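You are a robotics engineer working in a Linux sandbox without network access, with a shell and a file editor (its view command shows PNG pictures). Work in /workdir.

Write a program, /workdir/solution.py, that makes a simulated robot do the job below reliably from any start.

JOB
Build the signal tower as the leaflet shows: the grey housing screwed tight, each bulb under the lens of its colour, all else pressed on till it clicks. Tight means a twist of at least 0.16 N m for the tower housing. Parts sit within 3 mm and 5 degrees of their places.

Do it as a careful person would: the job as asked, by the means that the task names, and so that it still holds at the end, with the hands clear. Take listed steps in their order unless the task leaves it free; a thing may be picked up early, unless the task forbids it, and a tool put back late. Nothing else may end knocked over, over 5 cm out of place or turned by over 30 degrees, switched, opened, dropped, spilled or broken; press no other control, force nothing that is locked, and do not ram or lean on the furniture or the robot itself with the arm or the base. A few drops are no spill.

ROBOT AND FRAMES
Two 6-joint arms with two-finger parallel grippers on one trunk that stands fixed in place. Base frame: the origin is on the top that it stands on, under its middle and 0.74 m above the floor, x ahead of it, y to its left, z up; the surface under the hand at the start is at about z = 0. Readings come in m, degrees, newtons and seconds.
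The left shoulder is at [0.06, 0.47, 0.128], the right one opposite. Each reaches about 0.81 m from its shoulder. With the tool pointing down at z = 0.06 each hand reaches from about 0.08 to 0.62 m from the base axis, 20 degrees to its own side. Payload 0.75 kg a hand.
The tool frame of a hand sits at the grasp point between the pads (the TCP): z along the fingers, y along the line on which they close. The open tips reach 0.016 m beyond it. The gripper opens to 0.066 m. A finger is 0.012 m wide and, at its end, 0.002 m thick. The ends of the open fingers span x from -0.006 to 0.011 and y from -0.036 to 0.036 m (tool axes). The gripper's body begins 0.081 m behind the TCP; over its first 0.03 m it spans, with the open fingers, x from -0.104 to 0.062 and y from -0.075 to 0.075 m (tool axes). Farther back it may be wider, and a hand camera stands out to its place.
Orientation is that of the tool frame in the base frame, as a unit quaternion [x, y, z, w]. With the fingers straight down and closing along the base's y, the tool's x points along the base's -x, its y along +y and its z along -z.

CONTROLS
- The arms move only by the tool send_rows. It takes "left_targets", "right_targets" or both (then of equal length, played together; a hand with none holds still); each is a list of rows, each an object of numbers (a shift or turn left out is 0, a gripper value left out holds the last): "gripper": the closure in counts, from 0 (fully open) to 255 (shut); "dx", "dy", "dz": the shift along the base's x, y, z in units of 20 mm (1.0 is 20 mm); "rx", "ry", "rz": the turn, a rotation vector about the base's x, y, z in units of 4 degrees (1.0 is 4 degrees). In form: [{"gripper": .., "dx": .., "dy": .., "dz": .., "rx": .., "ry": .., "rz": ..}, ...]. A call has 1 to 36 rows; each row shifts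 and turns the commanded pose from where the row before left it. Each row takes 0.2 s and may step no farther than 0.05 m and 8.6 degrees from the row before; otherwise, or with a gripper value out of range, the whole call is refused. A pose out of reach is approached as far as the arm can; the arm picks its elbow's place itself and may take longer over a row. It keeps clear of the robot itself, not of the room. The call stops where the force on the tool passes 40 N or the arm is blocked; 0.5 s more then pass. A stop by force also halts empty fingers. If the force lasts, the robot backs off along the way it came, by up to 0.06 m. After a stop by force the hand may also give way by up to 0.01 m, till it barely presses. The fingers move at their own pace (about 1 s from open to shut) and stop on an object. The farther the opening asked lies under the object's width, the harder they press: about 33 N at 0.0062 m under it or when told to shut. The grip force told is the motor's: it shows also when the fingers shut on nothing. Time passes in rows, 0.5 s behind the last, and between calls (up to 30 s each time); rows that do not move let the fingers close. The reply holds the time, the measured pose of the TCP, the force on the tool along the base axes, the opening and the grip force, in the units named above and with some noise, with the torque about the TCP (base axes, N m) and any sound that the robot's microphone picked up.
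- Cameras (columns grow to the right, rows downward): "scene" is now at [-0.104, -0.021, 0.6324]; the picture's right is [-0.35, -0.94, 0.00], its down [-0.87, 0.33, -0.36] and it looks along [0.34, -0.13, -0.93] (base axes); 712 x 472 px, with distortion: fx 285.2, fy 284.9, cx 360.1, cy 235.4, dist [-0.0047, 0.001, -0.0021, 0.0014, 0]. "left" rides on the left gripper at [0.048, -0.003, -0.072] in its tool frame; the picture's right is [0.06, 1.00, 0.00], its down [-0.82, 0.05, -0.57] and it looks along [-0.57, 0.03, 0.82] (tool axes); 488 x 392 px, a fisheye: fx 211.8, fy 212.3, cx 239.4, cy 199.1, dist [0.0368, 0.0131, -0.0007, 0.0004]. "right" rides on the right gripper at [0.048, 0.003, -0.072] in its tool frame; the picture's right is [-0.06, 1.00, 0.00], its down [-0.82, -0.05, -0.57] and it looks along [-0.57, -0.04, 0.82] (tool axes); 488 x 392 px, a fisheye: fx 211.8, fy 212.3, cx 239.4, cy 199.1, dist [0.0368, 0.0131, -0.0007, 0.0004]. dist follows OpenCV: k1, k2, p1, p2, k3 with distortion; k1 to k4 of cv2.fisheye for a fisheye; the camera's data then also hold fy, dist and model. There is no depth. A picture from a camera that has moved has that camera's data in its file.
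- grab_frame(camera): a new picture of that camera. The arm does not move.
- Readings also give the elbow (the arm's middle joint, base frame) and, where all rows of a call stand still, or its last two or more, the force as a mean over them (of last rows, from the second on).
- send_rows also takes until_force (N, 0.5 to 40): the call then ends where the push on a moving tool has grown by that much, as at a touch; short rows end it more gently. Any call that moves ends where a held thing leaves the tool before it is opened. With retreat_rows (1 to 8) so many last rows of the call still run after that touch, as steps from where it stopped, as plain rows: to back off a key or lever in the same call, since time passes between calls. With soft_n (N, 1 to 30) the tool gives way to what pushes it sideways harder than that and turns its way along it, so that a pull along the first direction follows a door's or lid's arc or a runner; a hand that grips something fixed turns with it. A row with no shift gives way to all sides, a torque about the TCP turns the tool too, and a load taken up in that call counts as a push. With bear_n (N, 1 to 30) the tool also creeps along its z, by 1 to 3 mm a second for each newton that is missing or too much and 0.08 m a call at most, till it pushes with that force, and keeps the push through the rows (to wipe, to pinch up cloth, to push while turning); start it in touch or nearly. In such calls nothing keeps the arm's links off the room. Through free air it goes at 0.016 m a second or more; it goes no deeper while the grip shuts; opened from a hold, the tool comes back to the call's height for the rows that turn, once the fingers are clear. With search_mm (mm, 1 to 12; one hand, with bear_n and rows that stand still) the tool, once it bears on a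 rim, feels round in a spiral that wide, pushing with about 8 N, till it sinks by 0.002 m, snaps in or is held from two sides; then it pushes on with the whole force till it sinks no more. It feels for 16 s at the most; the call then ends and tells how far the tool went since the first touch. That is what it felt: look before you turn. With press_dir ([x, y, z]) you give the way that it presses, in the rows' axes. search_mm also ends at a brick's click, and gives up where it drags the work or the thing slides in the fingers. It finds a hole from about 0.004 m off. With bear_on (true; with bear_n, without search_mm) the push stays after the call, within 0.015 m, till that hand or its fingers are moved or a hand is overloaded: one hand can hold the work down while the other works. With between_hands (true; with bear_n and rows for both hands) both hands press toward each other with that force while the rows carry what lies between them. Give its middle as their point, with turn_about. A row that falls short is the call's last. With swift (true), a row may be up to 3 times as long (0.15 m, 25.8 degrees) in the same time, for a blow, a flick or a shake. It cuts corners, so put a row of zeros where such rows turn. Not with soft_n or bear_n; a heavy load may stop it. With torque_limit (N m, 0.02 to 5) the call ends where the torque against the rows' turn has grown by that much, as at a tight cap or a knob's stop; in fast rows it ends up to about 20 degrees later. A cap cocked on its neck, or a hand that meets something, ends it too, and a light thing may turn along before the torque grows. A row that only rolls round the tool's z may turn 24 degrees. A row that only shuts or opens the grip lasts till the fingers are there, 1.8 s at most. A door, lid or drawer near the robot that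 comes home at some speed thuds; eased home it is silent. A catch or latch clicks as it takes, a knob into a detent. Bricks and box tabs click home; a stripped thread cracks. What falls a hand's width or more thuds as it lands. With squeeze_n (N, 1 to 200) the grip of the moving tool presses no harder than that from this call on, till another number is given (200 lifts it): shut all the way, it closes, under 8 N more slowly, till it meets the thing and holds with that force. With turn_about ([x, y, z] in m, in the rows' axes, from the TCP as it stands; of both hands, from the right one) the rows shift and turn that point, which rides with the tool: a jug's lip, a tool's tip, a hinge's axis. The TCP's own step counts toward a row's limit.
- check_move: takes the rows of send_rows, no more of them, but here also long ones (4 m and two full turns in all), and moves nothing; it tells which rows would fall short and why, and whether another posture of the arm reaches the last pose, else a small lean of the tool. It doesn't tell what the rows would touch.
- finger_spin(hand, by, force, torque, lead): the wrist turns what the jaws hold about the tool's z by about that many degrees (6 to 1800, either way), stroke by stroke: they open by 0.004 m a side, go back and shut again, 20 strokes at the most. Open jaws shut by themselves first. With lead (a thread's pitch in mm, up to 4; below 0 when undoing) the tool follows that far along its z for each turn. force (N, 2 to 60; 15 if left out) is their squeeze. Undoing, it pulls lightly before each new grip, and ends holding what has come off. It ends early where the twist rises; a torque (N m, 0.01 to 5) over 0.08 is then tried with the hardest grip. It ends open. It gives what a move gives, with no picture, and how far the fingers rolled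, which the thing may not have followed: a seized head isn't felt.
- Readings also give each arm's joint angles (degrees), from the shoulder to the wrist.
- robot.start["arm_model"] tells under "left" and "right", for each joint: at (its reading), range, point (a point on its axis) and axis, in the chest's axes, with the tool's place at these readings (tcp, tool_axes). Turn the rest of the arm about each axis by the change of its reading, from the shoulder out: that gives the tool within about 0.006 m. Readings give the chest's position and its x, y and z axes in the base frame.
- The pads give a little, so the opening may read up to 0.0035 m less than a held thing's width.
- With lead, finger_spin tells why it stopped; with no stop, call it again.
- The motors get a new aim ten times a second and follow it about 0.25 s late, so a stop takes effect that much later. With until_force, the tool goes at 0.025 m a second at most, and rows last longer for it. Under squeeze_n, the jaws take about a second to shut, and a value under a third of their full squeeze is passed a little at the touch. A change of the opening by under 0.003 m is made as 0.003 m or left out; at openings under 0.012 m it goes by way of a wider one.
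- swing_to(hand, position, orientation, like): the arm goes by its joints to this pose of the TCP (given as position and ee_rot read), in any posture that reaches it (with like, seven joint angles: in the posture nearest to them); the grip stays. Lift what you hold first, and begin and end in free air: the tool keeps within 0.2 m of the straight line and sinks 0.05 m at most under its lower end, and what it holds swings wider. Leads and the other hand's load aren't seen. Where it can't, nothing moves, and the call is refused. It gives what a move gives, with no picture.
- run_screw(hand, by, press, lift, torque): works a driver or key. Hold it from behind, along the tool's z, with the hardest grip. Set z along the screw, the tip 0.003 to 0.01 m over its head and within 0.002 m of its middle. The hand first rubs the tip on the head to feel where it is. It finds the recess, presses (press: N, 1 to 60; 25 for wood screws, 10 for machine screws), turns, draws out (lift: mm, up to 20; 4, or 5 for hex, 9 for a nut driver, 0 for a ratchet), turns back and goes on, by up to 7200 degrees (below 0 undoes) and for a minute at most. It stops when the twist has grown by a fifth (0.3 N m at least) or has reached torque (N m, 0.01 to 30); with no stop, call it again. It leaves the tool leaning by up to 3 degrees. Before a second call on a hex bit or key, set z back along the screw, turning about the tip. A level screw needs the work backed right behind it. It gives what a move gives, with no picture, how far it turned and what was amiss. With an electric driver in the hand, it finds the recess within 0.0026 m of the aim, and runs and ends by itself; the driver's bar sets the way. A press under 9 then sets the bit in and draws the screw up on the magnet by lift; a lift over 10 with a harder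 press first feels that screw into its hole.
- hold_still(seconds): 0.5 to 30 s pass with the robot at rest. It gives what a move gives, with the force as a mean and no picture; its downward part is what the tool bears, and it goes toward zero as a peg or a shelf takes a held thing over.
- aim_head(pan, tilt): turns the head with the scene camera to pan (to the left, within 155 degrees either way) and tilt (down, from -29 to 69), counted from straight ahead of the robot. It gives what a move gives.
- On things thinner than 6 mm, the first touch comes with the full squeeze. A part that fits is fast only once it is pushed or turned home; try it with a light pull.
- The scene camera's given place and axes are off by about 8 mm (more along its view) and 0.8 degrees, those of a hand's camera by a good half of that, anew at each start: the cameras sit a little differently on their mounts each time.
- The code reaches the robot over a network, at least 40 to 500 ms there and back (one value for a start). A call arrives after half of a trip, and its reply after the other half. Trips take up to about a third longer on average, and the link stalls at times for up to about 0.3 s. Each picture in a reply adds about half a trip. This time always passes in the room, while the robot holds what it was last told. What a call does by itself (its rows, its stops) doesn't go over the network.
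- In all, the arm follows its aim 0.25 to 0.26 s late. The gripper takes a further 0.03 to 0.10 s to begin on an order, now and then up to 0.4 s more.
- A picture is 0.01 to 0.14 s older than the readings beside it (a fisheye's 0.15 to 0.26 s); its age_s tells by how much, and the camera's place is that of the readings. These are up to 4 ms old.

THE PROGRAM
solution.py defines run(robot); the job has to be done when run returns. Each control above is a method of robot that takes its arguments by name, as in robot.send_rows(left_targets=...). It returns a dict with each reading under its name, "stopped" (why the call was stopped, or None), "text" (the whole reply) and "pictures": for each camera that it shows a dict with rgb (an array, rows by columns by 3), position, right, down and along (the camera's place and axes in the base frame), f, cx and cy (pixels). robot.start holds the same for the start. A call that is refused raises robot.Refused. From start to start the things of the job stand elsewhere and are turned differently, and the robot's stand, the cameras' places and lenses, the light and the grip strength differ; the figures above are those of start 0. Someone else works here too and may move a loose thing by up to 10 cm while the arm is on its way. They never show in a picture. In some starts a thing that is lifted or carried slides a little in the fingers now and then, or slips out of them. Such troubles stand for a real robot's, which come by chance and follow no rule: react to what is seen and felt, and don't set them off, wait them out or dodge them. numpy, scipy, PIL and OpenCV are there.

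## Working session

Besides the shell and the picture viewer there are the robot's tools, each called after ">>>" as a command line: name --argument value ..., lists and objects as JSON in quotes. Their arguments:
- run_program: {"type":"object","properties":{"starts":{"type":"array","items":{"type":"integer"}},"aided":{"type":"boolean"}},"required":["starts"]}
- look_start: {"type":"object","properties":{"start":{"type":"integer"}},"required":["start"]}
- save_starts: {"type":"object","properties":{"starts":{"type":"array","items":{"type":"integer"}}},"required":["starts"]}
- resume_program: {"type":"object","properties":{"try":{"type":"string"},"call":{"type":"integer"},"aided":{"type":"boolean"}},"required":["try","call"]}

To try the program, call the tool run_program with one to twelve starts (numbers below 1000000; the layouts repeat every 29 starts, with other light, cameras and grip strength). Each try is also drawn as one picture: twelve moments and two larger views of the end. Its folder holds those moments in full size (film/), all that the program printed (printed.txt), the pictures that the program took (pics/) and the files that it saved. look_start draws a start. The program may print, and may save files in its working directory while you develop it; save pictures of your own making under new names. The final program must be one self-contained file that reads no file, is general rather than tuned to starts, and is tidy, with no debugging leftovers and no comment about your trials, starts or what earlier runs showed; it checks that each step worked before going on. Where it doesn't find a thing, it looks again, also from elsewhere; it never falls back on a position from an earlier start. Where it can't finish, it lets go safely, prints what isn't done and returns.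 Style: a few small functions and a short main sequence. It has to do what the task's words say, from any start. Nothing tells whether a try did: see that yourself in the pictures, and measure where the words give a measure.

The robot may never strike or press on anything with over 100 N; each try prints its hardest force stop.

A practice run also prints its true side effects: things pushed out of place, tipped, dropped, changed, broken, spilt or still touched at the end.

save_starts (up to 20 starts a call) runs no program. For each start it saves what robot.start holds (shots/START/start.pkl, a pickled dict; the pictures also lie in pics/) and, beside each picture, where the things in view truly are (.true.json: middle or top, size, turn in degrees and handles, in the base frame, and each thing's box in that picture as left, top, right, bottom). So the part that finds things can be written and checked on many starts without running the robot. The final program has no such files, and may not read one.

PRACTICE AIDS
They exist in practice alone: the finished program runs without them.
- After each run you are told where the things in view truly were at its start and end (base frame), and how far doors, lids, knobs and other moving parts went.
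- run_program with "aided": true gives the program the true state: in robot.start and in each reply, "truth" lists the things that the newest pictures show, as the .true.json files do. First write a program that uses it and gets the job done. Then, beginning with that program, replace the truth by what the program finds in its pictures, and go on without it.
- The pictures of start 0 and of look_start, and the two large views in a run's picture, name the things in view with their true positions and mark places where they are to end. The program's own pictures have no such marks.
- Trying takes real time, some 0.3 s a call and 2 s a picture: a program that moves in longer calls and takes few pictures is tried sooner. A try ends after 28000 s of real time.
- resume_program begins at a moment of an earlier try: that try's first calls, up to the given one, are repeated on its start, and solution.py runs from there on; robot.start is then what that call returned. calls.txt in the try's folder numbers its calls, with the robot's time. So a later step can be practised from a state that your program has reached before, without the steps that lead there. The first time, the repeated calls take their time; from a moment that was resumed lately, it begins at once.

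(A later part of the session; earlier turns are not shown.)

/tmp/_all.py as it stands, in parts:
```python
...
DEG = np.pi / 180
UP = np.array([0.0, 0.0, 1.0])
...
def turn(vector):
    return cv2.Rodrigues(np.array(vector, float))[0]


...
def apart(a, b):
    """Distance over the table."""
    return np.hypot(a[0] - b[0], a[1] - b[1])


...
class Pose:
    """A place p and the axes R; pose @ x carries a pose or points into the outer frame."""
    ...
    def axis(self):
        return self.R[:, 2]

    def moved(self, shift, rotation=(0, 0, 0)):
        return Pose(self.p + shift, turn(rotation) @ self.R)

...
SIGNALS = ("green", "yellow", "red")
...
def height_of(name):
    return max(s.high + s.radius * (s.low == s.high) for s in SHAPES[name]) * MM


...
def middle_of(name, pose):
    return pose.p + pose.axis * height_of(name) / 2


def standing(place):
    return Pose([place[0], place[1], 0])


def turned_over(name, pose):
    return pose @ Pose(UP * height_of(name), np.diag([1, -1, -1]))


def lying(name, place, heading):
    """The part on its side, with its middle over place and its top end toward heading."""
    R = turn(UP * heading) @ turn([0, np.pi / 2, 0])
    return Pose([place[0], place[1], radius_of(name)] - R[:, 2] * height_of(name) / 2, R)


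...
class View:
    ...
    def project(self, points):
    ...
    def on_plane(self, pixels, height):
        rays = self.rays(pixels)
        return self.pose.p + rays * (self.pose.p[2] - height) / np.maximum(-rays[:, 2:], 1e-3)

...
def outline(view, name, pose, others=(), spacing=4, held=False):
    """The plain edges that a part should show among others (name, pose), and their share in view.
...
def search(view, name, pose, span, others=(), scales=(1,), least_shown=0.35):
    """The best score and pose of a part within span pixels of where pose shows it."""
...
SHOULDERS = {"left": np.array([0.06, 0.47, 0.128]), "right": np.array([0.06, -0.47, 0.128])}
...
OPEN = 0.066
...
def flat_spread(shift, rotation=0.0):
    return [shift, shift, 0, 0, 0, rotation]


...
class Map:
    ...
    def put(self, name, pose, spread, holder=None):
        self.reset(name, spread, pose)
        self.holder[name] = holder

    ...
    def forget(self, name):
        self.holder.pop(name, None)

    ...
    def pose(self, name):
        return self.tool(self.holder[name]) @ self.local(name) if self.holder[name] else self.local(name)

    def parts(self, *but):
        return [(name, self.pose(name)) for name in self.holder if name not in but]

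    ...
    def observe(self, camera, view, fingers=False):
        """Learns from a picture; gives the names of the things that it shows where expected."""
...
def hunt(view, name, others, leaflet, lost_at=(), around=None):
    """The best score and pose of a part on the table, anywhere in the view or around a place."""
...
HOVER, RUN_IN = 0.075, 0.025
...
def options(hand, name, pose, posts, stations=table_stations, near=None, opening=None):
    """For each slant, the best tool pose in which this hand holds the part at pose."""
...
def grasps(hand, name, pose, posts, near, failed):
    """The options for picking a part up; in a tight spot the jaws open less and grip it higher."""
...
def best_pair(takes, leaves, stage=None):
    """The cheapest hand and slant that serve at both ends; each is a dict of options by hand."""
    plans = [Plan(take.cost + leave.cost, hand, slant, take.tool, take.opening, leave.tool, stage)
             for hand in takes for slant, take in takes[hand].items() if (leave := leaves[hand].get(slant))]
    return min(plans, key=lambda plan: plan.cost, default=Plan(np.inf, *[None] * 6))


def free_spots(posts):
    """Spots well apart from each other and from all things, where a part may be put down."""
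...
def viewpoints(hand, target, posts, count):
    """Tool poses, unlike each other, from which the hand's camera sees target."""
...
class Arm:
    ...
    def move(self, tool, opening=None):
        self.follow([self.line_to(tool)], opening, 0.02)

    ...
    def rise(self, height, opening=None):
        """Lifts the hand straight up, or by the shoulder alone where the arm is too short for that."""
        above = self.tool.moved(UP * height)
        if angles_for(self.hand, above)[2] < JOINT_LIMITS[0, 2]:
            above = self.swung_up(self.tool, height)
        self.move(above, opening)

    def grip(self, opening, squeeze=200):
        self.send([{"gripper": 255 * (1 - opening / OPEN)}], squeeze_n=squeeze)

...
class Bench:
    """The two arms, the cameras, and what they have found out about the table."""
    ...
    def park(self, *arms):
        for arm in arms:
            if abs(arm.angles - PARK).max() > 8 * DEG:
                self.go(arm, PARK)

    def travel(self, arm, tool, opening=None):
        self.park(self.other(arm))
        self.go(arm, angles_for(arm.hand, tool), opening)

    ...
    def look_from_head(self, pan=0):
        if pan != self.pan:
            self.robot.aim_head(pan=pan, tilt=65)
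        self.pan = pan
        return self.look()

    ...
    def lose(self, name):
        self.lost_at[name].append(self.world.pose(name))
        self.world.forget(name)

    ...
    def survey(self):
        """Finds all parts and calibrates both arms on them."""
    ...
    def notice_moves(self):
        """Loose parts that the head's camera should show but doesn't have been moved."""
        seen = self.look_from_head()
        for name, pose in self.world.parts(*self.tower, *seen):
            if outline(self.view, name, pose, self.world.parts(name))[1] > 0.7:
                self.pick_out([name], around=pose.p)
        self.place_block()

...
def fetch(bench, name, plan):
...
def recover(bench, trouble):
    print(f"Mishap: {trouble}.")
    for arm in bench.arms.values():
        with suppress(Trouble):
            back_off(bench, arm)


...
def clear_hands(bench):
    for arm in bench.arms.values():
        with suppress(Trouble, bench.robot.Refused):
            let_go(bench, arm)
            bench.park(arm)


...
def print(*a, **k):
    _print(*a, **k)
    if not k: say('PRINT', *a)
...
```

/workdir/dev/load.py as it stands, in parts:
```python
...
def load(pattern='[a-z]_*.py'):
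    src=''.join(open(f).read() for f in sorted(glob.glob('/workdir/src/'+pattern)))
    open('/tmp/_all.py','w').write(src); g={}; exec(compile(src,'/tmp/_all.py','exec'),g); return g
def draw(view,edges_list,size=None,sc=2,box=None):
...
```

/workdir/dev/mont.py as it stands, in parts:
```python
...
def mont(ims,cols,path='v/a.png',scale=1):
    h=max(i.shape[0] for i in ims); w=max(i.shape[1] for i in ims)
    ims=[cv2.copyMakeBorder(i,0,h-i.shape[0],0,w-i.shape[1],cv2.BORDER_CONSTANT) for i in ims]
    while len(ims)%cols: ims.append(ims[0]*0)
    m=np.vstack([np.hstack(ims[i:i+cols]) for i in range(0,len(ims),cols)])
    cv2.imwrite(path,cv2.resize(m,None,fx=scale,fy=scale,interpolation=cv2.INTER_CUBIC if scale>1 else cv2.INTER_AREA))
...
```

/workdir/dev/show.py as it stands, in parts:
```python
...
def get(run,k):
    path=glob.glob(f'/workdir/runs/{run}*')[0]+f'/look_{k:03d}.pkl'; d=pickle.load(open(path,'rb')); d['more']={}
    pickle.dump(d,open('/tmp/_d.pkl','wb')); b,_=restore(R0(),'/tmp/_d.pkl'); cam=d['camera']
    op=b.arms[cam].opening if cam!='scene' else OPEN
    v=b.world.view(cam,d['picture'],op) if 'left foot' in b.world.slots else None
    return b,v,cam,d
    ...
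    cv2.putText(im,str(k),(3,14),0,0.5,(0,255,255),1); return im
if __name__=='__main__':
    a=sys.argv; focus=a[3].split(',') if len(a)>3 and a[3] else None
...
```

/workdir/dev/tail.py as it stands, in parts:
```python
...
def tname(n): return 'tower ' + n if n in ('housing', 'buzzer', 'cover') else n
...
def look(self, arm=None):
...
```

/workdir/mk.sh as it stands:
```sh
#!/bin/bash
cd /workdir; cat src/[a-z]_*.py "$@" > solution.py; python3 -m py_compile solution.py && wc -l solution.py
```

View /workdir/runs/063_start2164/film.png

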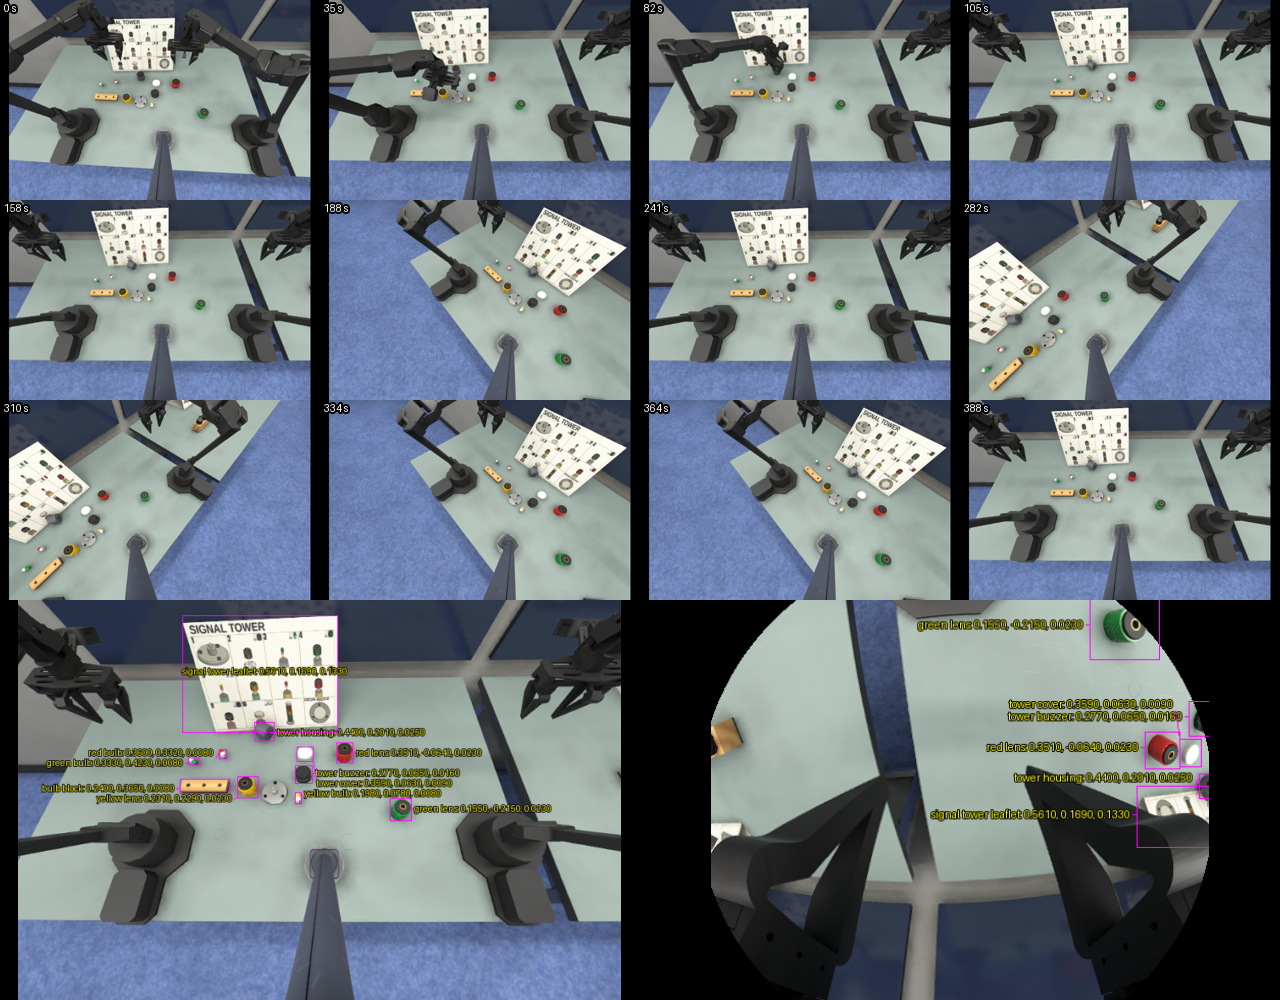

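```bash
cd /workdir && cat > /tmp/d2.py <<'EOF'
import sys; sys.argv=['x']; sys.path.insert(0,'/workdir/dev')
from show import *
ims=[]
b,v,cam,d=get('063_start2164',37); w=b.world; w.observe(cam,v)
sc,p=hunt(v,'housing',w.parts('housing'),b.leaflet,b.lost_at['housing']); print(sc,p and p.p,p and p.axis, d['truth']['tower housing'])
c=v.project(np.array(d['truth']['tower housing']['centre'])).astype(int)
ims.append(draw(v,[outline(v,'housing',p)[0]] if p else [],sc=7,box=(c[0]-35,c[1]-28,c[0]+35,c[1]+28)))
for k in (47,49):
    b,v,cam,d=get('063_start2164',k); w=b.world; print(w.pose('housing').axis, middle_of('housing',w.pose('housing')))
    E=[outline(v,'housing',w.pose('housing'))[0]]
    ims.append(draw(v,E,sc=7,box=(c[0]-35,c[1]-28,c[0]+35,c[1]+28)) if cam=='scene' else draw(v,E,sc=1))
for k in (57,):
  pass
mont(ims,3)
EOF
python3 /tmp/d2.py
```

```text
0 None None {'name': 'tower housing', 'centre': [0.44, 0.201, 0.025], 'size': [0.05, 0.05, 0.045], 'yaw': 148.0, 'tilt': 90, 'foot_top_z': [-0.009, 0.059]}
[-0.53 -0.85  0.  ] [0.44 0.2  0.03]
[-0.53 -0.85  0.  ] [0.44 0.2  0.03]
```

View /workdir/v/a.png

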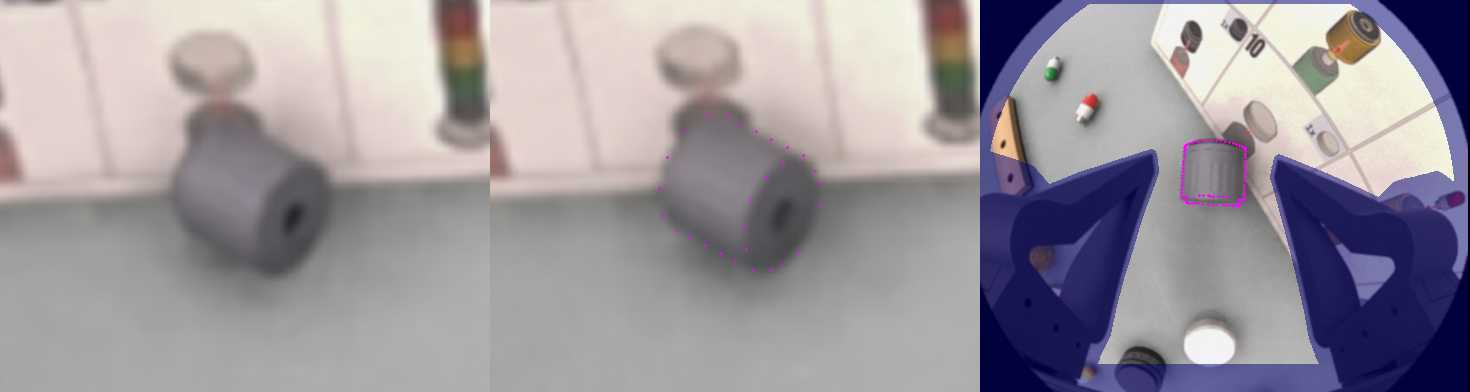

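```bash
cd /workdir && cat > dev/t_scatter.py <<'EOF'

def true_pose(bench, name):
    t = bench.robot.truth.get(tname(name))
    if not t: return None
    c = np.array(t['centre']) + OFF[0]; tilt = t.get('tilt', 0)
    return standing(c) if tilt < 40 else turned_over(name, standing(c)) if tilt > 140 else lying(name, c, (t['yaw'] + 90) * DEG)
OFF = [np.zeros(3)]
def spill(bench, name, rng, tilts=(90, 100, 113)):
    """practice only: lets a part fall, tilted"""
    pose = bench.world.pose(name)
    posts = {h: bench.posts(a, name) for h, a in bench.arms.items()}
    takes = {h: grasps(h, name, pose, posts[h], a.angles, {}) for h, a in bench.arms.items()}
    spots = free_spots(posts['left'])
    for _ in range(60):
        spot_ = spots[rng.integers(min(len(spots), 14))]
        R = turn(UP * rng.uniform(0, 6.28)) @ turn([0, rng.choice(tilts) * DEG, 0])
        stage = Pose([spot_[0], spot_[1], 0.03 + rng.uniform(0.005, 0.04)] - R[:, 2] * height_of(name) / 2, R)
        plan = best_pair(takes, {h: options(h, name, stage, posts[h]) for h in posts}, stage)
        if plan.cost < 4: break
    else: return False
    arm = bench.arms[plan.hand]
    fetch(bench, name, plan)
    bench.travel(arm, plan.leave.moved(UP * HOVER)); arm.move(plan.leave); arm.grip(OPEN)
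    bench.lose(name); arm.rise(HOVER)
    return True
def _run(robot):
    bench = Bench(robot); bench.survey(); bench.park(*bench.arms.values()); bench.look_from_head()
    OFF[0] = np.median([middle_of(n, p) - bench.robot.truth[tname(n)]['centre'] for n, p in bench.world.parts() if tname(n) in bench.robot.truth], axis=0) * [1, 1, 0]
    rng = np.random.default_rng(int(abs(bench.world.pose('housing').p[0]) * 1e6))
    lens = SIGNALS[rng.integers(3)] + ' lens'
    for name in ['housing', 'cover', 'buzzer', lens]:
        try:
            bench.notice_moves()
            if not spill(bench, name, rng): continue
            bench.park(*bench.arms.values()); bench.look_from_head(); pose = true_pose(bench, name)
            t = bench.robot.truth.get(tname(name)); print('DATA', name, bench.robot.n, t and (t['centre'], t.get('tilt')))
            if pose is None: continue
            arm = min(bench.arms.values(), key=lambda arm: apart(SHOULDERS[arm.hand], pose.p))
            bench.world.put(name, pose, flat_spread(0.003, 0.05))
            for tool in viewpoints(arm.hand, middle_of(name, pose), bench.posts(arm), 2):
                bench.travel(arm, tool, OPEN); bench.world.forget(name); bench.look(arm); bench.world.put(name, pose, flat_spread(0.003, 0.05))
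            plan = bench.plan(name, {}); arm = bench.arms[plan.hand]
            bench.travel(arm, plan.take.moved(UP * HOVER), plan.opening)
            for h in (0.03, HOVER):
                bench.world.forget(name); bench.look(arm); bench.world.put(name, pose, flat_spread(0.003, 0.05)); arm.move(plan.take.moved(UP * h))
        except Trouble as trouble:
            recover(bench, trouble)
    clear_hands(bench)
EOF
./mk.sh dev/tail.py dev/t_scatter.py
```

```text
2158 solution.py
```

>>> run_program --starts '[2164,2165,2166,2167,2168,2169,2170,2171,2172,2173,2174,2175]' --aided true

```text
start 2164: the program ran to its end; ended at 295 s after 133 calls; force stops 0; side effects: none; picture: runs/064_start2164/film.png
truly, at the start (base frame, m): tower housing middle [0.402, 0.168, 0.023], turned 178.0 degrees; green bulb middle [0.333, 0.423, 0.008], turned 58.0 degrees; green lens middle [0.155, -0.215, 0.023], turned -118.0 degrees; yellow bulb middle [0.198, 0.078, 0.008], turned 102.0 degrees; yellow lens middle [0.231, 0.229, 0.023], turned 161.0 degrees; red bulb middle [0.36, 0.332, 0.008], turned -145.0 degrees; red lens middle [0.351, -0.064, 0.023], turned 112.0 degrees; tower buzzer middle [0.277, 0.065, 0.016], turned -7.0 degrees; tower cover middle [0.359, 0.063, 0.009], turned -131.0 degrees; bulb block middle [0.24, 0.365, 0.008], turned -90.0 degrees; signal tower leaflet middle [0.561, 0.169, 0.133], turned -87.0 degrees
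truly, at the end (base frame, m): 
DATA housing 41 ([0.27, -0.063, 0.025], 90)
DATA cover 69 ([0.248, -0.238, 0.009], 180)
DATA buzzer 96 ([0.419, -0.318, 0.061], 114)
DATA green lens 123 ([0.155, -0.215, 0.023], 0)

start 2165: the program ran to its end; ended at 273 s after 132 calls; force stops 0; side effects: none; picture: runs/064_start2165/film.png
truly, at the start (base frame, m): tower housing middle [0.111, -0.09, 0.023], turned 29.0 degrees; green bulb middle [0.149, 0.098, 0.008], turned -2.0 degrees; green lens middle [0.426, -0.225, 0.023], turned 112.0 degrees; yellow bulb middle [0.356, 0.353, 0.008], turned 140.0 degrees; yellow lens middle [0.409, 0.149, 0.023], turned -8.0 degrees; red bulb middle [0.209, 0.218, 0.008], turned 140.0 degrees; red lens middle [0.442, -0.027, 0.023], turned -83.0 degrees; tower buzzer middle [0.27, 0.492, 0.016], turned 164.0 degrees; tower cover middle [0.309, -0.167, 0.009], turned 180.0 degrees; bulb block middle [0.29, 0.315, 0.008], turned -90.0 degrees; signal tower leaflet middle [0.624, 0.015, 0.133], turned -83.0 degrees
truly, at the end (base frame, m): 
DATA housing 40 ([0.35, 0.017, 0.056], 90)
DATA cover 67 ([0.309, -0.167, 0.009], 0)
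DATA buzzer 95 ([0.27, 0.492, 0.016], 0)
DATA red lens 121 ([0.442, -0.027, 0.023], 0)

start 2166: the program ran to its end; ended at 296 s after 130 calls; force stops 0; side effects: none; picture: runs/064_start2166/film.png
truly, at the start (base frame, m): tower housing middle [0.007, -0.224, 0.023], turned -57.0 degrees; green bulb middle [0.261, 0.115, 0.008], turned -126.0 degrees; green lens middle [0.408, -0.161, 0.023], turned 177.0 degrees; yellow bulb middle [0.126, 0.182, 0.008], turned -76.0 degrees; yellow lens middle [0.067, 0.272, 0.023], turned -174.0 degrees; red bulb middle [0.18, -0.283, 0.008], turned 47.0 degrees; red lens middle [0.383, -0.309, 0.023], turned 61.0 degrees; tower buzzer middle [0.322, 0.046, 0.016], turned 11.0 degrees; tower cover middle [0.248, -0.039, 0.009], turned 117.0 degrees; signal tower leaflet middle [0.55, -0.101, 0.133], turned -90.0 degrees
truly, at the end (base frame, m): 
DATA housing 39 ([0.424, 0.299, 0.056], 91)
DATA cover 65 ([0.248, -0.039, 0.009], 0)
DATA buzzer 93 ([0.322, 0.046, 0.016], 0)
DATA red lens 120 ([0.383, -0.309, 0.023], 0)

start 2167: the program ran to its end; ended at 323 s after 146 calls; force stops 0; side effects: none; picture: runs/064_start2167/film.png
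truly, at the start (base frame, m): tower housing middle [0.263, -0.124, 0.023], turned 107.0 degrees; green bulb middle [0.289, 0.229, 0.008], turned -83.0 degrees; green lens middle [0.229, -0.219, 0.023], turned -108.0 degrees; yellow bulb middle [0.406, 0.326, 0.008], turned 150.0 degrees; yellow lens middle [0.286, 0.152, 0.023], turned 128.0 degrees; red bulb middle [0.372, 0.392, 0.008], turned -74.0 degrees; red lens middle [-0.003, -0.122, 0.023], turned 95.0 degrees; tower buzzer middle [0.293, 0.055, 0.016], turned 24.0 degrees; tower cover middle [0.364, -0.272, 0.009], turned 142.0 degrees; signal tower leaflet middle [0.525, 0.055, 0.133], turned -93.0 degrees; bulb block middle [0.19, 0.215, 0.008], turned -90.0 degrees
truly, at the end (base frame, m): 
DATA housing 56 ([0.396, -0.085, 0.023], 0)
DATA cover 83 ([0.289, -0.303, 0.009], 178)
DATA buzzer 109 ([0.293, 0.055, 0.016], 0)
DATA red lens 136 ([-0.003, -0.122, 0.023], 0)

start 2168: the program ran to its end; ended at 287 s after 133 calls; force stops 0; side effects: none; picture: runs/064_start2168/film.png
truly, at the start (base frame, m): tower housing middle [0.097, -0.085, 0.023], turned 85.0 degrees; green bulb middle [0.287, 0.251, 0.008], turned 8.0 degrees; green lens middle [0.237, -0.143, 0.023], turned -31.0 degrees; yellow bulb middle [0.265, 0.182, 0.008], turned -59.0 degrees; yellow lens middle [0.281, 0.409, 0.023], turned 126.0 degrees; red bulb middle [0.168, 0.243, 0.008], turned 62.0 degrees; red lens middle [0.352, -0.004, 0.023], turned 10.0 degrees; tower buzzer middle [0.255, 0.074, 0.016], turned -90.0 degrees; tower cover middle [0.237, -0.023, 0.009], turned 133.0 degrees; signal tower leaflet middle [0.503, 0.134, 0.133], turned -90.0 degrees; bulb block middle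 [0.19, 0.365, 0.008], turned -90.0 degrees
truly, at the end (base frame, m): 
DATA housing 39 ([0.296, -0.359, 0.023], 0)
DATA cover 65 ([0.107, -0.21, 0.009], 179)
DATA buzzer 93 ([0.255, 0.074, 0.016], 0)
DATA red lens 122 ([0.352, -0.004, 0.023], 0)

start 2169: the program ran to its end; ended at 293 s after 134 calls; force stops 0; side effects: none; picture: runs/064_start2169/film.png
truly, at the start (base frame, m): tower housing middle [0.45, 0.163, 0.023], turned -108.0 degrees; green bulb middle [0.211, 0.258, 0.008], turned 111.0 degrees; green lens middle [0.222, 0.043, 0.023], turned 33.0 degrees; yellow bulb middle [0.179, 0.355, 0.008], turned -148.0 degrees; yellow lens middle [0.371, 0.119, 0.023], turned 179.0 degrees; red bulb middle [0.326, 0.204, 0.008], turned -20.0 degrees; red lens middle [0.504, -0.181, 0.023], turned -35.0 degrees; tower buzzer middle [0.388, 0.378, 0.016], turned -48.0 degrees; tower cover middle [0.319, -0.158, 0.009], turned -121.0 degrees; bulb block middle [0.29, 0.315, 0.008], turned -90.0 degrees; signal tower leaflet middle [0.618, 0.207, 0.133], turned -91.0 degrees
truly, at the end (base frame, m): tower housing middle [0.253, 0.23, 0.025], turned -146.0 degrees; green bulb middle [0.118, 0.28, 0.008], turned -145.0 degrees; green lens middle [0.331, -0.126, 0.025], turned 162.0 degrees; yellow bulb middle [0.179, 0.355, 0.008], turned -148.0 degrees; yellow lens middle [0.371, 0.119, 0.023], turned 179.0 degrees; red bulb middle [0.326, 0.204, 0.008], turned -20.0 degrees; red lens middle [0.504, -0.181, 0.023], turned -35.0 degrees; tower buzzer middle [0.099, 0.138, 0.016], turned -66.0 degrees; tower cover middle [0.152, -0.166, 0.009], turned -53.0 degrees; bulb block middle [0.29, 0.315, 0.008], turned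 -90.0 degrees
DATA housing 40 ([0.253, 0.23, 0.025], 90)
DATA cover 69 ([0.152, -0.166, 0.009], 180)
DATA buzzer 98 ([0.099, 0.138, 0.016], 180)
DATA green lens 124 ([0.331, -0.126, 0.025], 90)

start 2170: the program ran to its end; ended at 265 s after 131 calls; force stops 0; side effects: none; picture: runs/064_start2170/film.png
truly, at the start (base frame, m): tower housing middle [0.382, -0.13, 0.023], turned -151.0 degrees; green bulb middle [0.2, 0.361, 0.008], turned 98.0 degrees; green lens middle [0.212, -0.213, 0.023], turned -177.0 degrees; yellow bulb middle [0.455, 0.097, 0.008], turned -19.0 degrees; yellow lens middle [0.282, 0.188, 0.023], turned 83.0 degrees; red bulb middle [0.41, 0.191, 0.008], turned 179.0 degrees; red lens middle [0.383, 0.108, 0.023], turned -154.0 degrees; tower buzzer middle [0.435, 0.306, 0.016], turned -49.0 degrees; tower cover middle [0.413, 0.022, 0.009], turned -94.0 degrees; bulb block middle [0.29, 0.315, 0.008], turned -90.0 degrees; signal tower leaflet middle [0.632, 0.064, 0.133], turned -90.0 degrees
truly, at the end (base frame, m): 
DATA housing 39 ([0.152, 0.029, 0.025], 90)
DATA cover 67 ([0.364, -0.173, 0.01], 174)
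DATA buzzer 94 ([0.435, 0.306, 0.016], 0)
DATA red lens 121 ([0.383, 0.108, 0.023], 0)

start 2171: the program ran to its end; ended at 270 s after 131 calls; force stops 0; side effects: none; picture: runs/064_start2171/film.png
truly, at the start (base frame, m): tower housing middle [0.308, -0.066, 0.023], turned 74.0 degrees; green bulb middle [0.256, 0.298, 0.008], turned 94.0 degrees; green lens middle [0.285, 0.013, 0.023], turned -7.0 degrees; yellow bulb middle [0.319, 0.306, 0.008], turned -7.0 degrees; yellow lens middle [0.296, 0.502, 0.023], turned 70.0 degrees; red bulb middle [0.225, 0.199, 0.008], turned -135.0 degrees; red lens middle [0.304, 0.118, 0.023], turned 131.0 degrees; tower buzzer middle [0.327, 0.377, 0.016], turned -172.0 degrees; tower cover middle [0.124, -0.191, 0.009], turned 64.0 degrees; signal tower leaflet middle [0.507, 0.021, 0.133], turned -87.0 degrees; bulb block middle [0.19, 0.315, 0.008], turned -90.0 degrees
truly, at the end (base frame, m): tower housing middle [0.286, -0.134, 0.025], turned -180.0 degrees; green bulb middle [0.256, 0.298, 0.008], turned 94.0 degrees; green lens middle [0.285, 0.013, 0.023], turned -7.0 degrees; yellow bulb middle [0.319, 0.306, 0.008], turned -7.0 degrees; yellow lens middle [0.326, 0.211, 0.025], turned -6.0 degrees; red bulb middle [0.225, 0.199, 0.008], turned -135.0 degrees; red lens middle [0.304, 0.118, 0.023], turned 131.0 degrees; tower buzzer middle [0.142, -0.189, 0.025], turned -11.0 degrees; tower cover middle [0.239, -0.011, 0.009], turned 0.0 degrees; bulb block middle [0.19, 0.315, 0.008], turned -90.0 degrees
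DATA housing 39 ([0.286, -0.134, 0.025], 90)
DATA cover 68 ([0.239, -0.011, 0.009], 180)
DATA buzzer 94 ([0.142, -0.189, 0.025], 90)
DATA yellow lens 121 ([0.326, 0.211, 0.025], 90)

start 2172: the program ran to its end; ended at 305 s after 131 calls; force stops 0; side effects: none; picture: runs/064_start2172/film.png
truly, at the start (base frame, m): tower housing middle [0.173, -0.33, 0.023], turned 82.0 degrees; green bulb middle [0.073, 0.161, 0.008], turned 33.0 degrees; green lens middle [0.017, -0.109, 0.023], turned -80.0 degrees; yellow bulb middle [0.281, 0.139, 0.008], turned 14.0 degrees; yellow lens middle [0.269, 0.072, 0.023], turned 159.0 degrees; red bulb middle [0.069, 0.278, 0.008], turned 49.0 degrees; red lens middle [0.171, -0.106, 0.023], turned -125.0 degrees; tower buzzer middle [0.157, 0.01, 0.016], turned -143.0 degrees; tower cover middle [0.155, -0.246, 0.009], turned -153.0 degrees; bulb block middle [0.14, 0.315, 0.008], turned -90.0 degrees; signal tower leaflet middle [0.48, 0.107, 0.133], turned -92.0 degrees
truly, at the end (base frame, m): 
DATA housing 39 ([0.32, -0.266, 0.025], 90)
DATA cover 64 ([0.146, -0.236, 0.009], 180)
DATA buzzer 90 ([0.157, 0.01, 0.016], 0)
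DATA red lens 120 ([0.171, -0.106, 0.023], 0)

start 2173: the program ran to its end; ended at 266 s after 129 calls; force stops 0; side effects: none; picture: runs/064_start2173/film.png
truly, at the start (base frame, m): tower housing middle [0.124, -0.137, 0.023], turned 34.0 degrees; green bulb middle [0.192, 0.427, 0.008], turned -134.0 degrees; green lens middle [0.281, -0.121, 0.023], turned 31.0 degrees; yellow bulb middle [0.086, 0.138, 0.008], turned -143.0 degrees; yellow lens middle [0.244, 0.234, 0.023], turned -139.0 degrees; red bulb middle [0.278, -0.047, 0.008], turned 131.0 degrees; red lens middle [0.245, 0.093, 0.023], turned -166.0 degrees; tower buzzer middle [0.245, 0.332, 0.016], turned 148.0 degrees; tower cover middle [0.311, -0.212, 0.009], turned 152.0 degrees; signal tower leaflet middle [0.488, -0.017, 0.133], turned -86.0 degrees; bulb block middle [0.14, 0.265, 0.008], turned -90.0 degrees
truly, at the end (base frame, m): 
DATA housing 41 ([0.388, -0.348, 0.025], 90)
DATA cover 66 ([0.112, -0.108, 0.009], 177)
DATA buzzer 93 ([0.245, 0.332, 0.016], 0)
DATA red lens 119 ([0.245, 0.093, 0.023], 0)

start 2174: the program ran to its end; ended at 312 s after 135 calls; force stops 0; side effects: none; picture: runs/064_start2174/film.png
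truly, at the start (base frame, m): tower housing middle [0.337, -0.076, 0.023], turned -151.0 degrees; green bulb middle [0.453, 0.192, 0.008], turned 14.0 degrees; green lens middle [0.18, -0.235, 0.023], turned 54.0 degrees; yellow bulb middle [0.244, 0.184, 0.008], turned 84.0 degrees; yellow lens middle [0.203, 0.404, 0.023], turned 114.0 degrees; red bulb middle [0.445, 0.068, 0.008], turned -159.0 degrees; red lens middle [0.112, 0.079, 0.023], turned -147.0 degrees; tower buzzer middle [0.471, 0.327, 0.016], turned 91.0 degrees; tower cover middle [0.352, -0.206, 0.009], turned 45.0 degrees; bulb block middle [0.29, 0.315, 0.008], turned -90.0 degrees; signal tower leaflet middle [0.614, 0.065, 0.133], turned -85.0 degrees
truly, at the end (base frame, m): 
DATA housing 42 ([0.135, -0.357, 0.025], 90)
DATA cover 70 ([0.169, -0.108, 0.009], 179)
DATA buzzer 99 ([0.471, 0.327, 0.016], 0)
DATA green lens 125 ([0.18, -0.235, 0.023], 0)

start 2175: the program ran to its end; ended at 282 s after 110 calls; force stops 0; side effects: none; picture: runs/064_start2175/film.png
truly, at the start (base frame, m): tower housing middle [0.303, -0.266, 0.023], turned -167.0 degrees; green bulb middle [0.267, 0.174, 0.008], turned 125.0 degrees; green lens middle [0.222, -0.426, 0.023], turned -154.0 degrees; yellow bulb middle [0.318, 0.194, 0.008], turned -87.0 degrees; yellow lens middle [0.057, 0.109, 0.023], turned 149.0 degrees; red bulb middle [0.247, 0.095, 0.008], turned 133.0 degrees; red lens middle [0.061, -0.114, 0.023], turned -180.0 degrees; tower buzzer middle [0.093, 0.245, 0.016], turned 70.0 degrees; tower cover middle [0.303, -0.003, 0.009], turned 44.0 degrees; signal tower leaflet middle [0.491, -0.172, 0.133], turned -98.0 degrees; bulb block middle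 [0.19, 0.165, 0.008], turned -90.0 degrees
truly, at the end (base frame, m): 
DATA housing 40 ([0.03, -0.186, 0.025], 90)
DATA cover 66 ([0.449, 0.3, 0.009], 180)
DATA buzzer 96 ([0.263, -0.298, 0.058], 113)
Mishap: the green lens is not where it was.
```

View /workdir/runs/064_start2165/film.png

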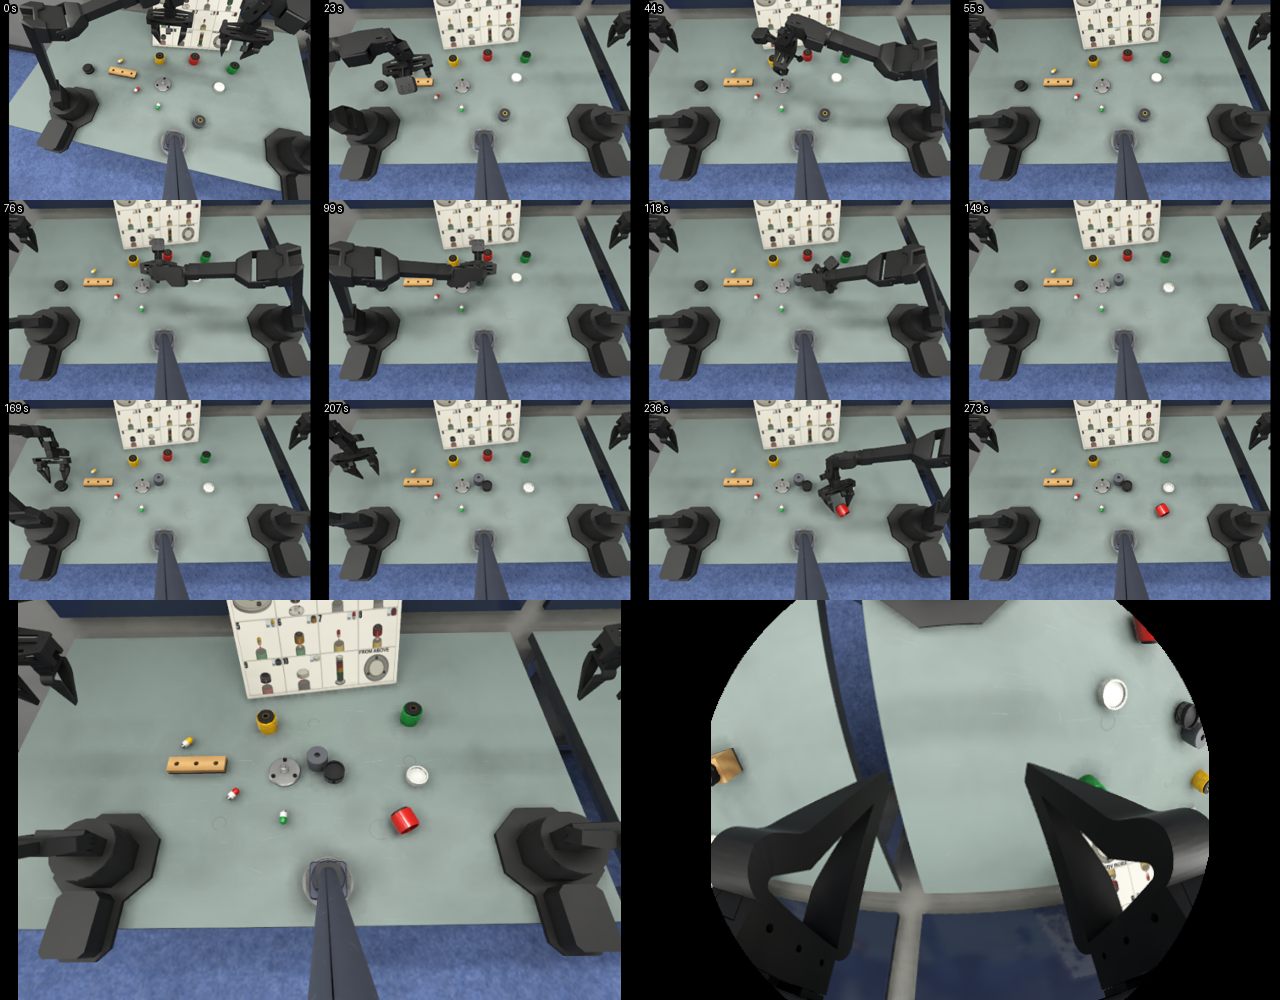

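```bash
cd /workdir; grep -v -E "^      (miss|nudge)" runs/064_start2165/out.txt | sed -n 24,60p | cut -c1-200; ls runs/064_start2165/pics | head -50 | tr '\n' ' '
```

```text
  #25 t60 r 18r follow<go  F [ 0.6  1.  -0.5] Tz -0.01 w 66.0 
  #26 LOOK right 0.1s hou:0.81 fin:0.99
  #27 t62 r 7r follow<move  F [ 3.   5.2 -0.5] Tz 0.04 w 66.0 
  #28 LOOK right 0.1s hou:0.82 fin:1.00
  #29 t64 r 6r follow<move  F [ 0.   1.  -1.3] Tz -0.08 w 66.0 
  #30 t65 r 3r follow<move  F [0.7 1.9 0. ] Tz 0.04 w 66.0 
  #31 LOOK right 0.1s hou:0.79 fin:1.00
  #32 t67 r 1r grip<spill  F [ 1.2  1.4 -0.6] Tz 0.01 w 49.2 
  #33 t69 r 8r follow<move  F [-1.5 -1.7 -3.2] Tz -0.02 w 49.2 
  #34 LOOK right 0.7s hou:0.98[11.9  0.4  0.3]tilt 0.2/0.0 | held hou [ 2.6  0.  12. ] sl 45.2 y -0.0 slip 0.1
  #35 t73 r 16r follow<go  F [2.2 7.3 1.7] Tz -0.11 w 49.2 
  #36 t76 r 8r follow<move  F [ 0.3 -5.  -2.2] Tz 0.18 w 49.2 
  #37 t77 r 1r grip<_run  F [ 0.8  0.7 -0.2] Tz -0.08 w 66.0 
  #38 t79 r 8r follow<move  F [-0.3  2.  -0.7] Tz -0.04 w 66.0 
  #39 t84 r 21r follow<go  F [1.6 0.4 0.6] Tz 0.01 w 66.0 
  #40 LOOK scene 0.1s yl:0.99 rl:0.99 gl:0.97 gb:0.98 rb:0.99 bas:1.00 cov:1.00 yb:0.98 buz:0.99
PRINT DATA housing 40 ([0.35, 0.017, 0.056], 90)
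  #41 t88 l 19r follow<go  F [ 0.3  0.8 -1. ] Tz -0.03 w 66.0 
  #42 LOOK left 0.1s yl:0.95 rl:0.95 gl:0.96 fin:0.99
  #43 t93 l 20r follow<go  F [-2.2  2.4 -2.4] Tz 0.04 w 66.0 
  #44 LOOK left 0.1s rl:0.94 yl:0.92 bas:1.00 gb:0.94 rb:0.99 fin:1.00
PLAN housing at [383.4  16.5  25. ] left 45 cost 2.8 [180. -40.   0.] 0.0s
  #45 t97 l 15r follow<go  F [ 1.2 -3.9 -0.3] Tz 0.09 w 66.0 
  #46 LOOK left 0.1s rl:0.97 yl:0.93 gl:0.92 fin:0.96
  #47 t99 l 7r follow<move  F [-0.9  4.  -1.3] Tz -0.13 w 66.0 
  #48 LOOK left 0.1s rl:0.94 yl:0.91 gl:0.99 fin:0.96
  #49 t101 l 7r follow<move  F [ 1.2 -5.   0.7] Tz 0.25 w 66.0 
  #50 LOOK scene 0.1s gl:0.97 gb:0.94 rb:0.99 bas:0.99 cov:0.99 buz:0.85
  #51 t106 l 20r follow<go  F [ 1.3 -1.2  0. ] Tz 0.05 w 66.0 
  #52 t110 r 17r follow<go  F [ 1.1  1.8 -0.4] Tz -0.07 w 66.0 
  #53 LOOK right 0.1s gl:0.96 cov:0.90 fin:0.66
  #54 t112 r 7r follow<move  F [ 1.9  5.6 -1.9] Tz -0.13 w 66.0 
  #55 LOOK right 0.1s gl:0.94 cov:0.94 fin:0.79
  #56 t114 r 6r follow<move  F [-1.5 -3.  -1.3] Tz -0.06 w 66.0 
  #57 t116 r 3r follow<move  F [-0.1 -2.7 -1.5] Tz 0.14 w 66.0 
  #58 LOOK right 0.1s gl:0.72 cov:0.84 fin:0.93
  #59 t118 r 1r grip<spill  F [-2.1 -3.6  0.2] Tz 0.12 w 48.6 
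000_left.json 000_left.png 000_right.json 000_right.png 000_scene.json 000_scene.png 005_scene.json 005_scene.png 008_left.json 008_left.png 010_left.json 010_left.png 013_left.json 013_left.png 016_left.json 016_left.png 020_right.json 020_right.png 022_right.json 022_right.png 025_right.json 025_right.png 028_right.json 028_right.png 031_scene.json 031_scene.png 032_scene.json 032_scene.png 034_right.json 034_right.png 037_right.json 037_right.png 040_right.json 040_right.png 044_right.json 044_right.png 052_scene.json 052_scene.png 054_left.json 054_left.png 057_left.json 057_left.png 059_left.json 059_left.png 062_left.json 062_left.png 064_scene.json 064_scene.png 068_right.json 068_right.png 
```

```bash
cd /workdir && cat > dev/fallen.py <<'EOF'
# locates each spilled part by the change in the head's picture; crops of head and hand views
import sys; A=sys.argv; sys.argv=['x']; sys.path.insert(0,'/workdir/dev')
from show import *
import re
D=[]
for f in sorted(glob.glob('runs/064*/out.txt')):
    run=f.split('/')[1]; L=open(f).read()
    looks=[(int(a),c) for a,c in re.findall(r'#(\d+) LOOK (\w+)',L)]
    data=[(n,int(k)) for n,k in re.findall(r'PRINT DATA ([a-z ]+) (\d+)',L)]
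    prev=max(k for k,c in looks if c=='scene' and k<data[0][1] and k<45 and re.search(rf'#{k-1} t\d+ . \d+r follow<go',L) and k!=data[0][1])
    for i,(n,k) in enumerate(data):
        b,v,cam,d=get(run,k); b.world.observe(cam,v); b0,v0,_,_=get(run,prev)
        diff=np.linalg.norm(v.image-v0.image,axis=2)*(v.hidden==0)*(v0.hidden==0)
        old=v.project(middle_of(n,b0.world.pose(n))); cv2.circle(diff,old.astype(int).tolist(),17,0,-1)
        diff[:, :90]=0; diff[:, -90:]=0
        y,x=np.unravel_index(cv2.GaussianBlur(diff,(0,0),5).argmax(),diff.shape)
        nxt=data[i+1][1] if i+1<len(data) else 999
        D.append(dict(run=run,name=n,k=k,prev=prev,px=(int(x),int(y)),hands=[j for j,c in looks if k<j<nxt and c!='scene'][:4],place=v.on_plane(np.array([x,y],float),0.018)[0]))
        prev=k
pickle.dump(D,open('dev/fallen.pkl','wb'))
ims=[]
for i,e in enumerate(D):
    b,v,cam,d=get(e['run'],e['k']); x,y=e['px']; im=draw(v,[],sc=3.2,box=(x-25,y-25,x+25,y+25)); cv2.putText(im,f"{i} {e['name']}",(2,12),0,.45,(0,255,255)); ims.append(im)
mont(ims,8)
EOF
python3 dev/fallen.py
```

```text
Traceback (most recent call last):
  File "/workdir/dev/fallen.py", line 10, in <module>
    prev=max(k for k,c in looks if c=='scene' and k<data[0][1] and k<45 and re.search(rf'#{k-1} t\d+ . \d+r follow<go',L) and k!=data[0][1])
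ValueError: max() iterable argument is empty
```

View /workdir/v/a.png

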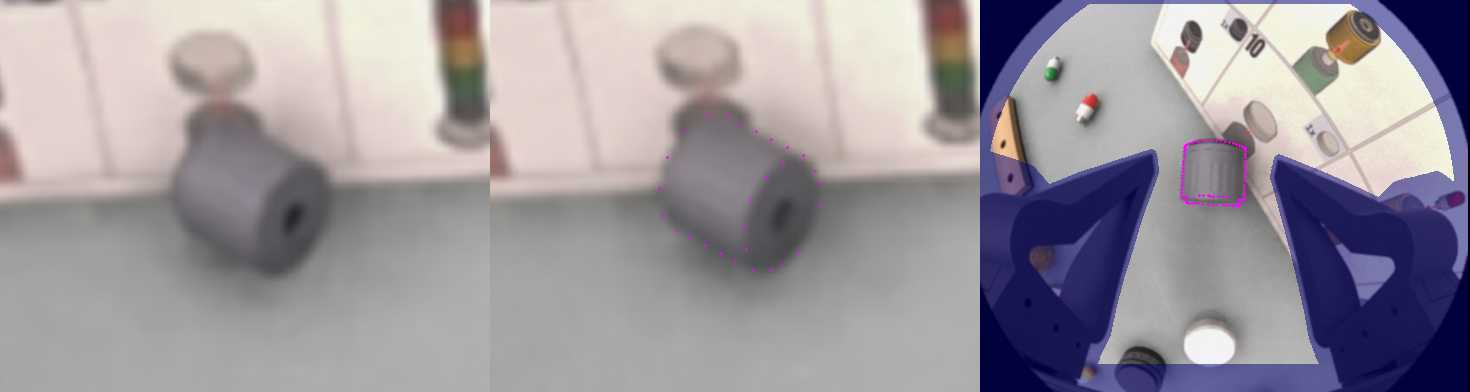

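```bash
cd /workdir && python3 - <<'EOF'
s=open('dev/fallen.py').read()
a=s.index("    prev=max("); b=s.index("\n",a)
s=s[:a]+"    prev=max(k for k,c in looks if c=='scene' and k<data[0][1])"+s[b:]
open('dev/fallen.py','w').write(s)
EOF
python3 dev/fallen.py
```

```text
(no output)
```

View /workdir/v/a.png

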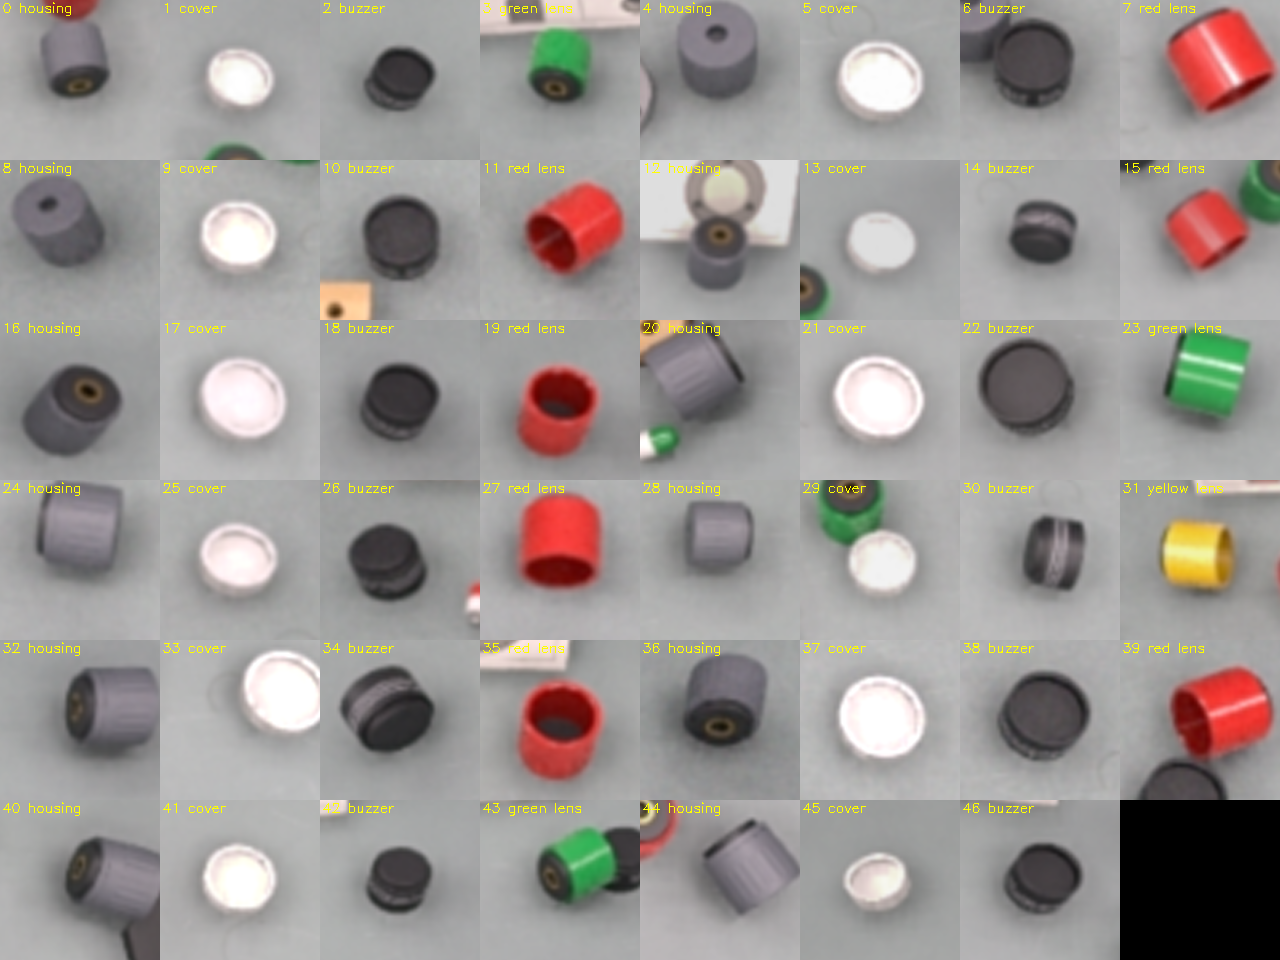

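```bash
cd /workdir && cat > dev/t_fallen.py <<'EOF'
import sys; A=sys.argv; sys.argv=['x']; sys.path.insert(0,'/workdir/dev')
from show import *
D=pickle.load(open('dev/fallen.pkl','rb'))
LAB='SUUSUUUSUUUSRUSSRUUUSUUSSURSSUSSSUSUSUUSSURSSUU'
def kind(p): return 'R' if p.axis[2]>.7 else 'U' if p.axis[2]<-.7 else 'S'
def state(i):
    """map with the earlier spilled parts forgotten"""
    e=D[i]; b,v,cam,d=get(e['run'],e['k']); w=b.world
    seen=w.observe(cam,v)
    for f in D:
        if f['run']==e['run'] and f['k']<e['k'] and f['name'] not in seen: w.forget(f['name'])
    b.view=v; return e,b,v
if __name__=='__main__':
    ims=[]; 
    for i in range(len(D)):
        e,b,v=state(i); w=b.world; n=e['name']; t0=time.time()
        sc,p=hunt(v,n,w.parts(n),b.leaflet,b.lost_at[n])
        x,y=e['px']; im=draw(v,[outline(v,n,p)[0]] if p else [],sc=3.2,box=(x-25,y-25,x+25,y+25))
        ok=p and apart(middle_of(n,p),e['place'])<.035
        cv2.putText(im,f"{i} {LAB[i]}>{kind(p) if ok else '-'} {sc:.2f} {time.time()-t0:.0f}s",(2,12),0,.45,(0,255,255) if ok and kind(p)==LAB[i] else (0,0,255),1); ims.append(im)
    mont(ims,8)
EOF
python3 dev/t_fallen.py
```

```text
(no output)
```

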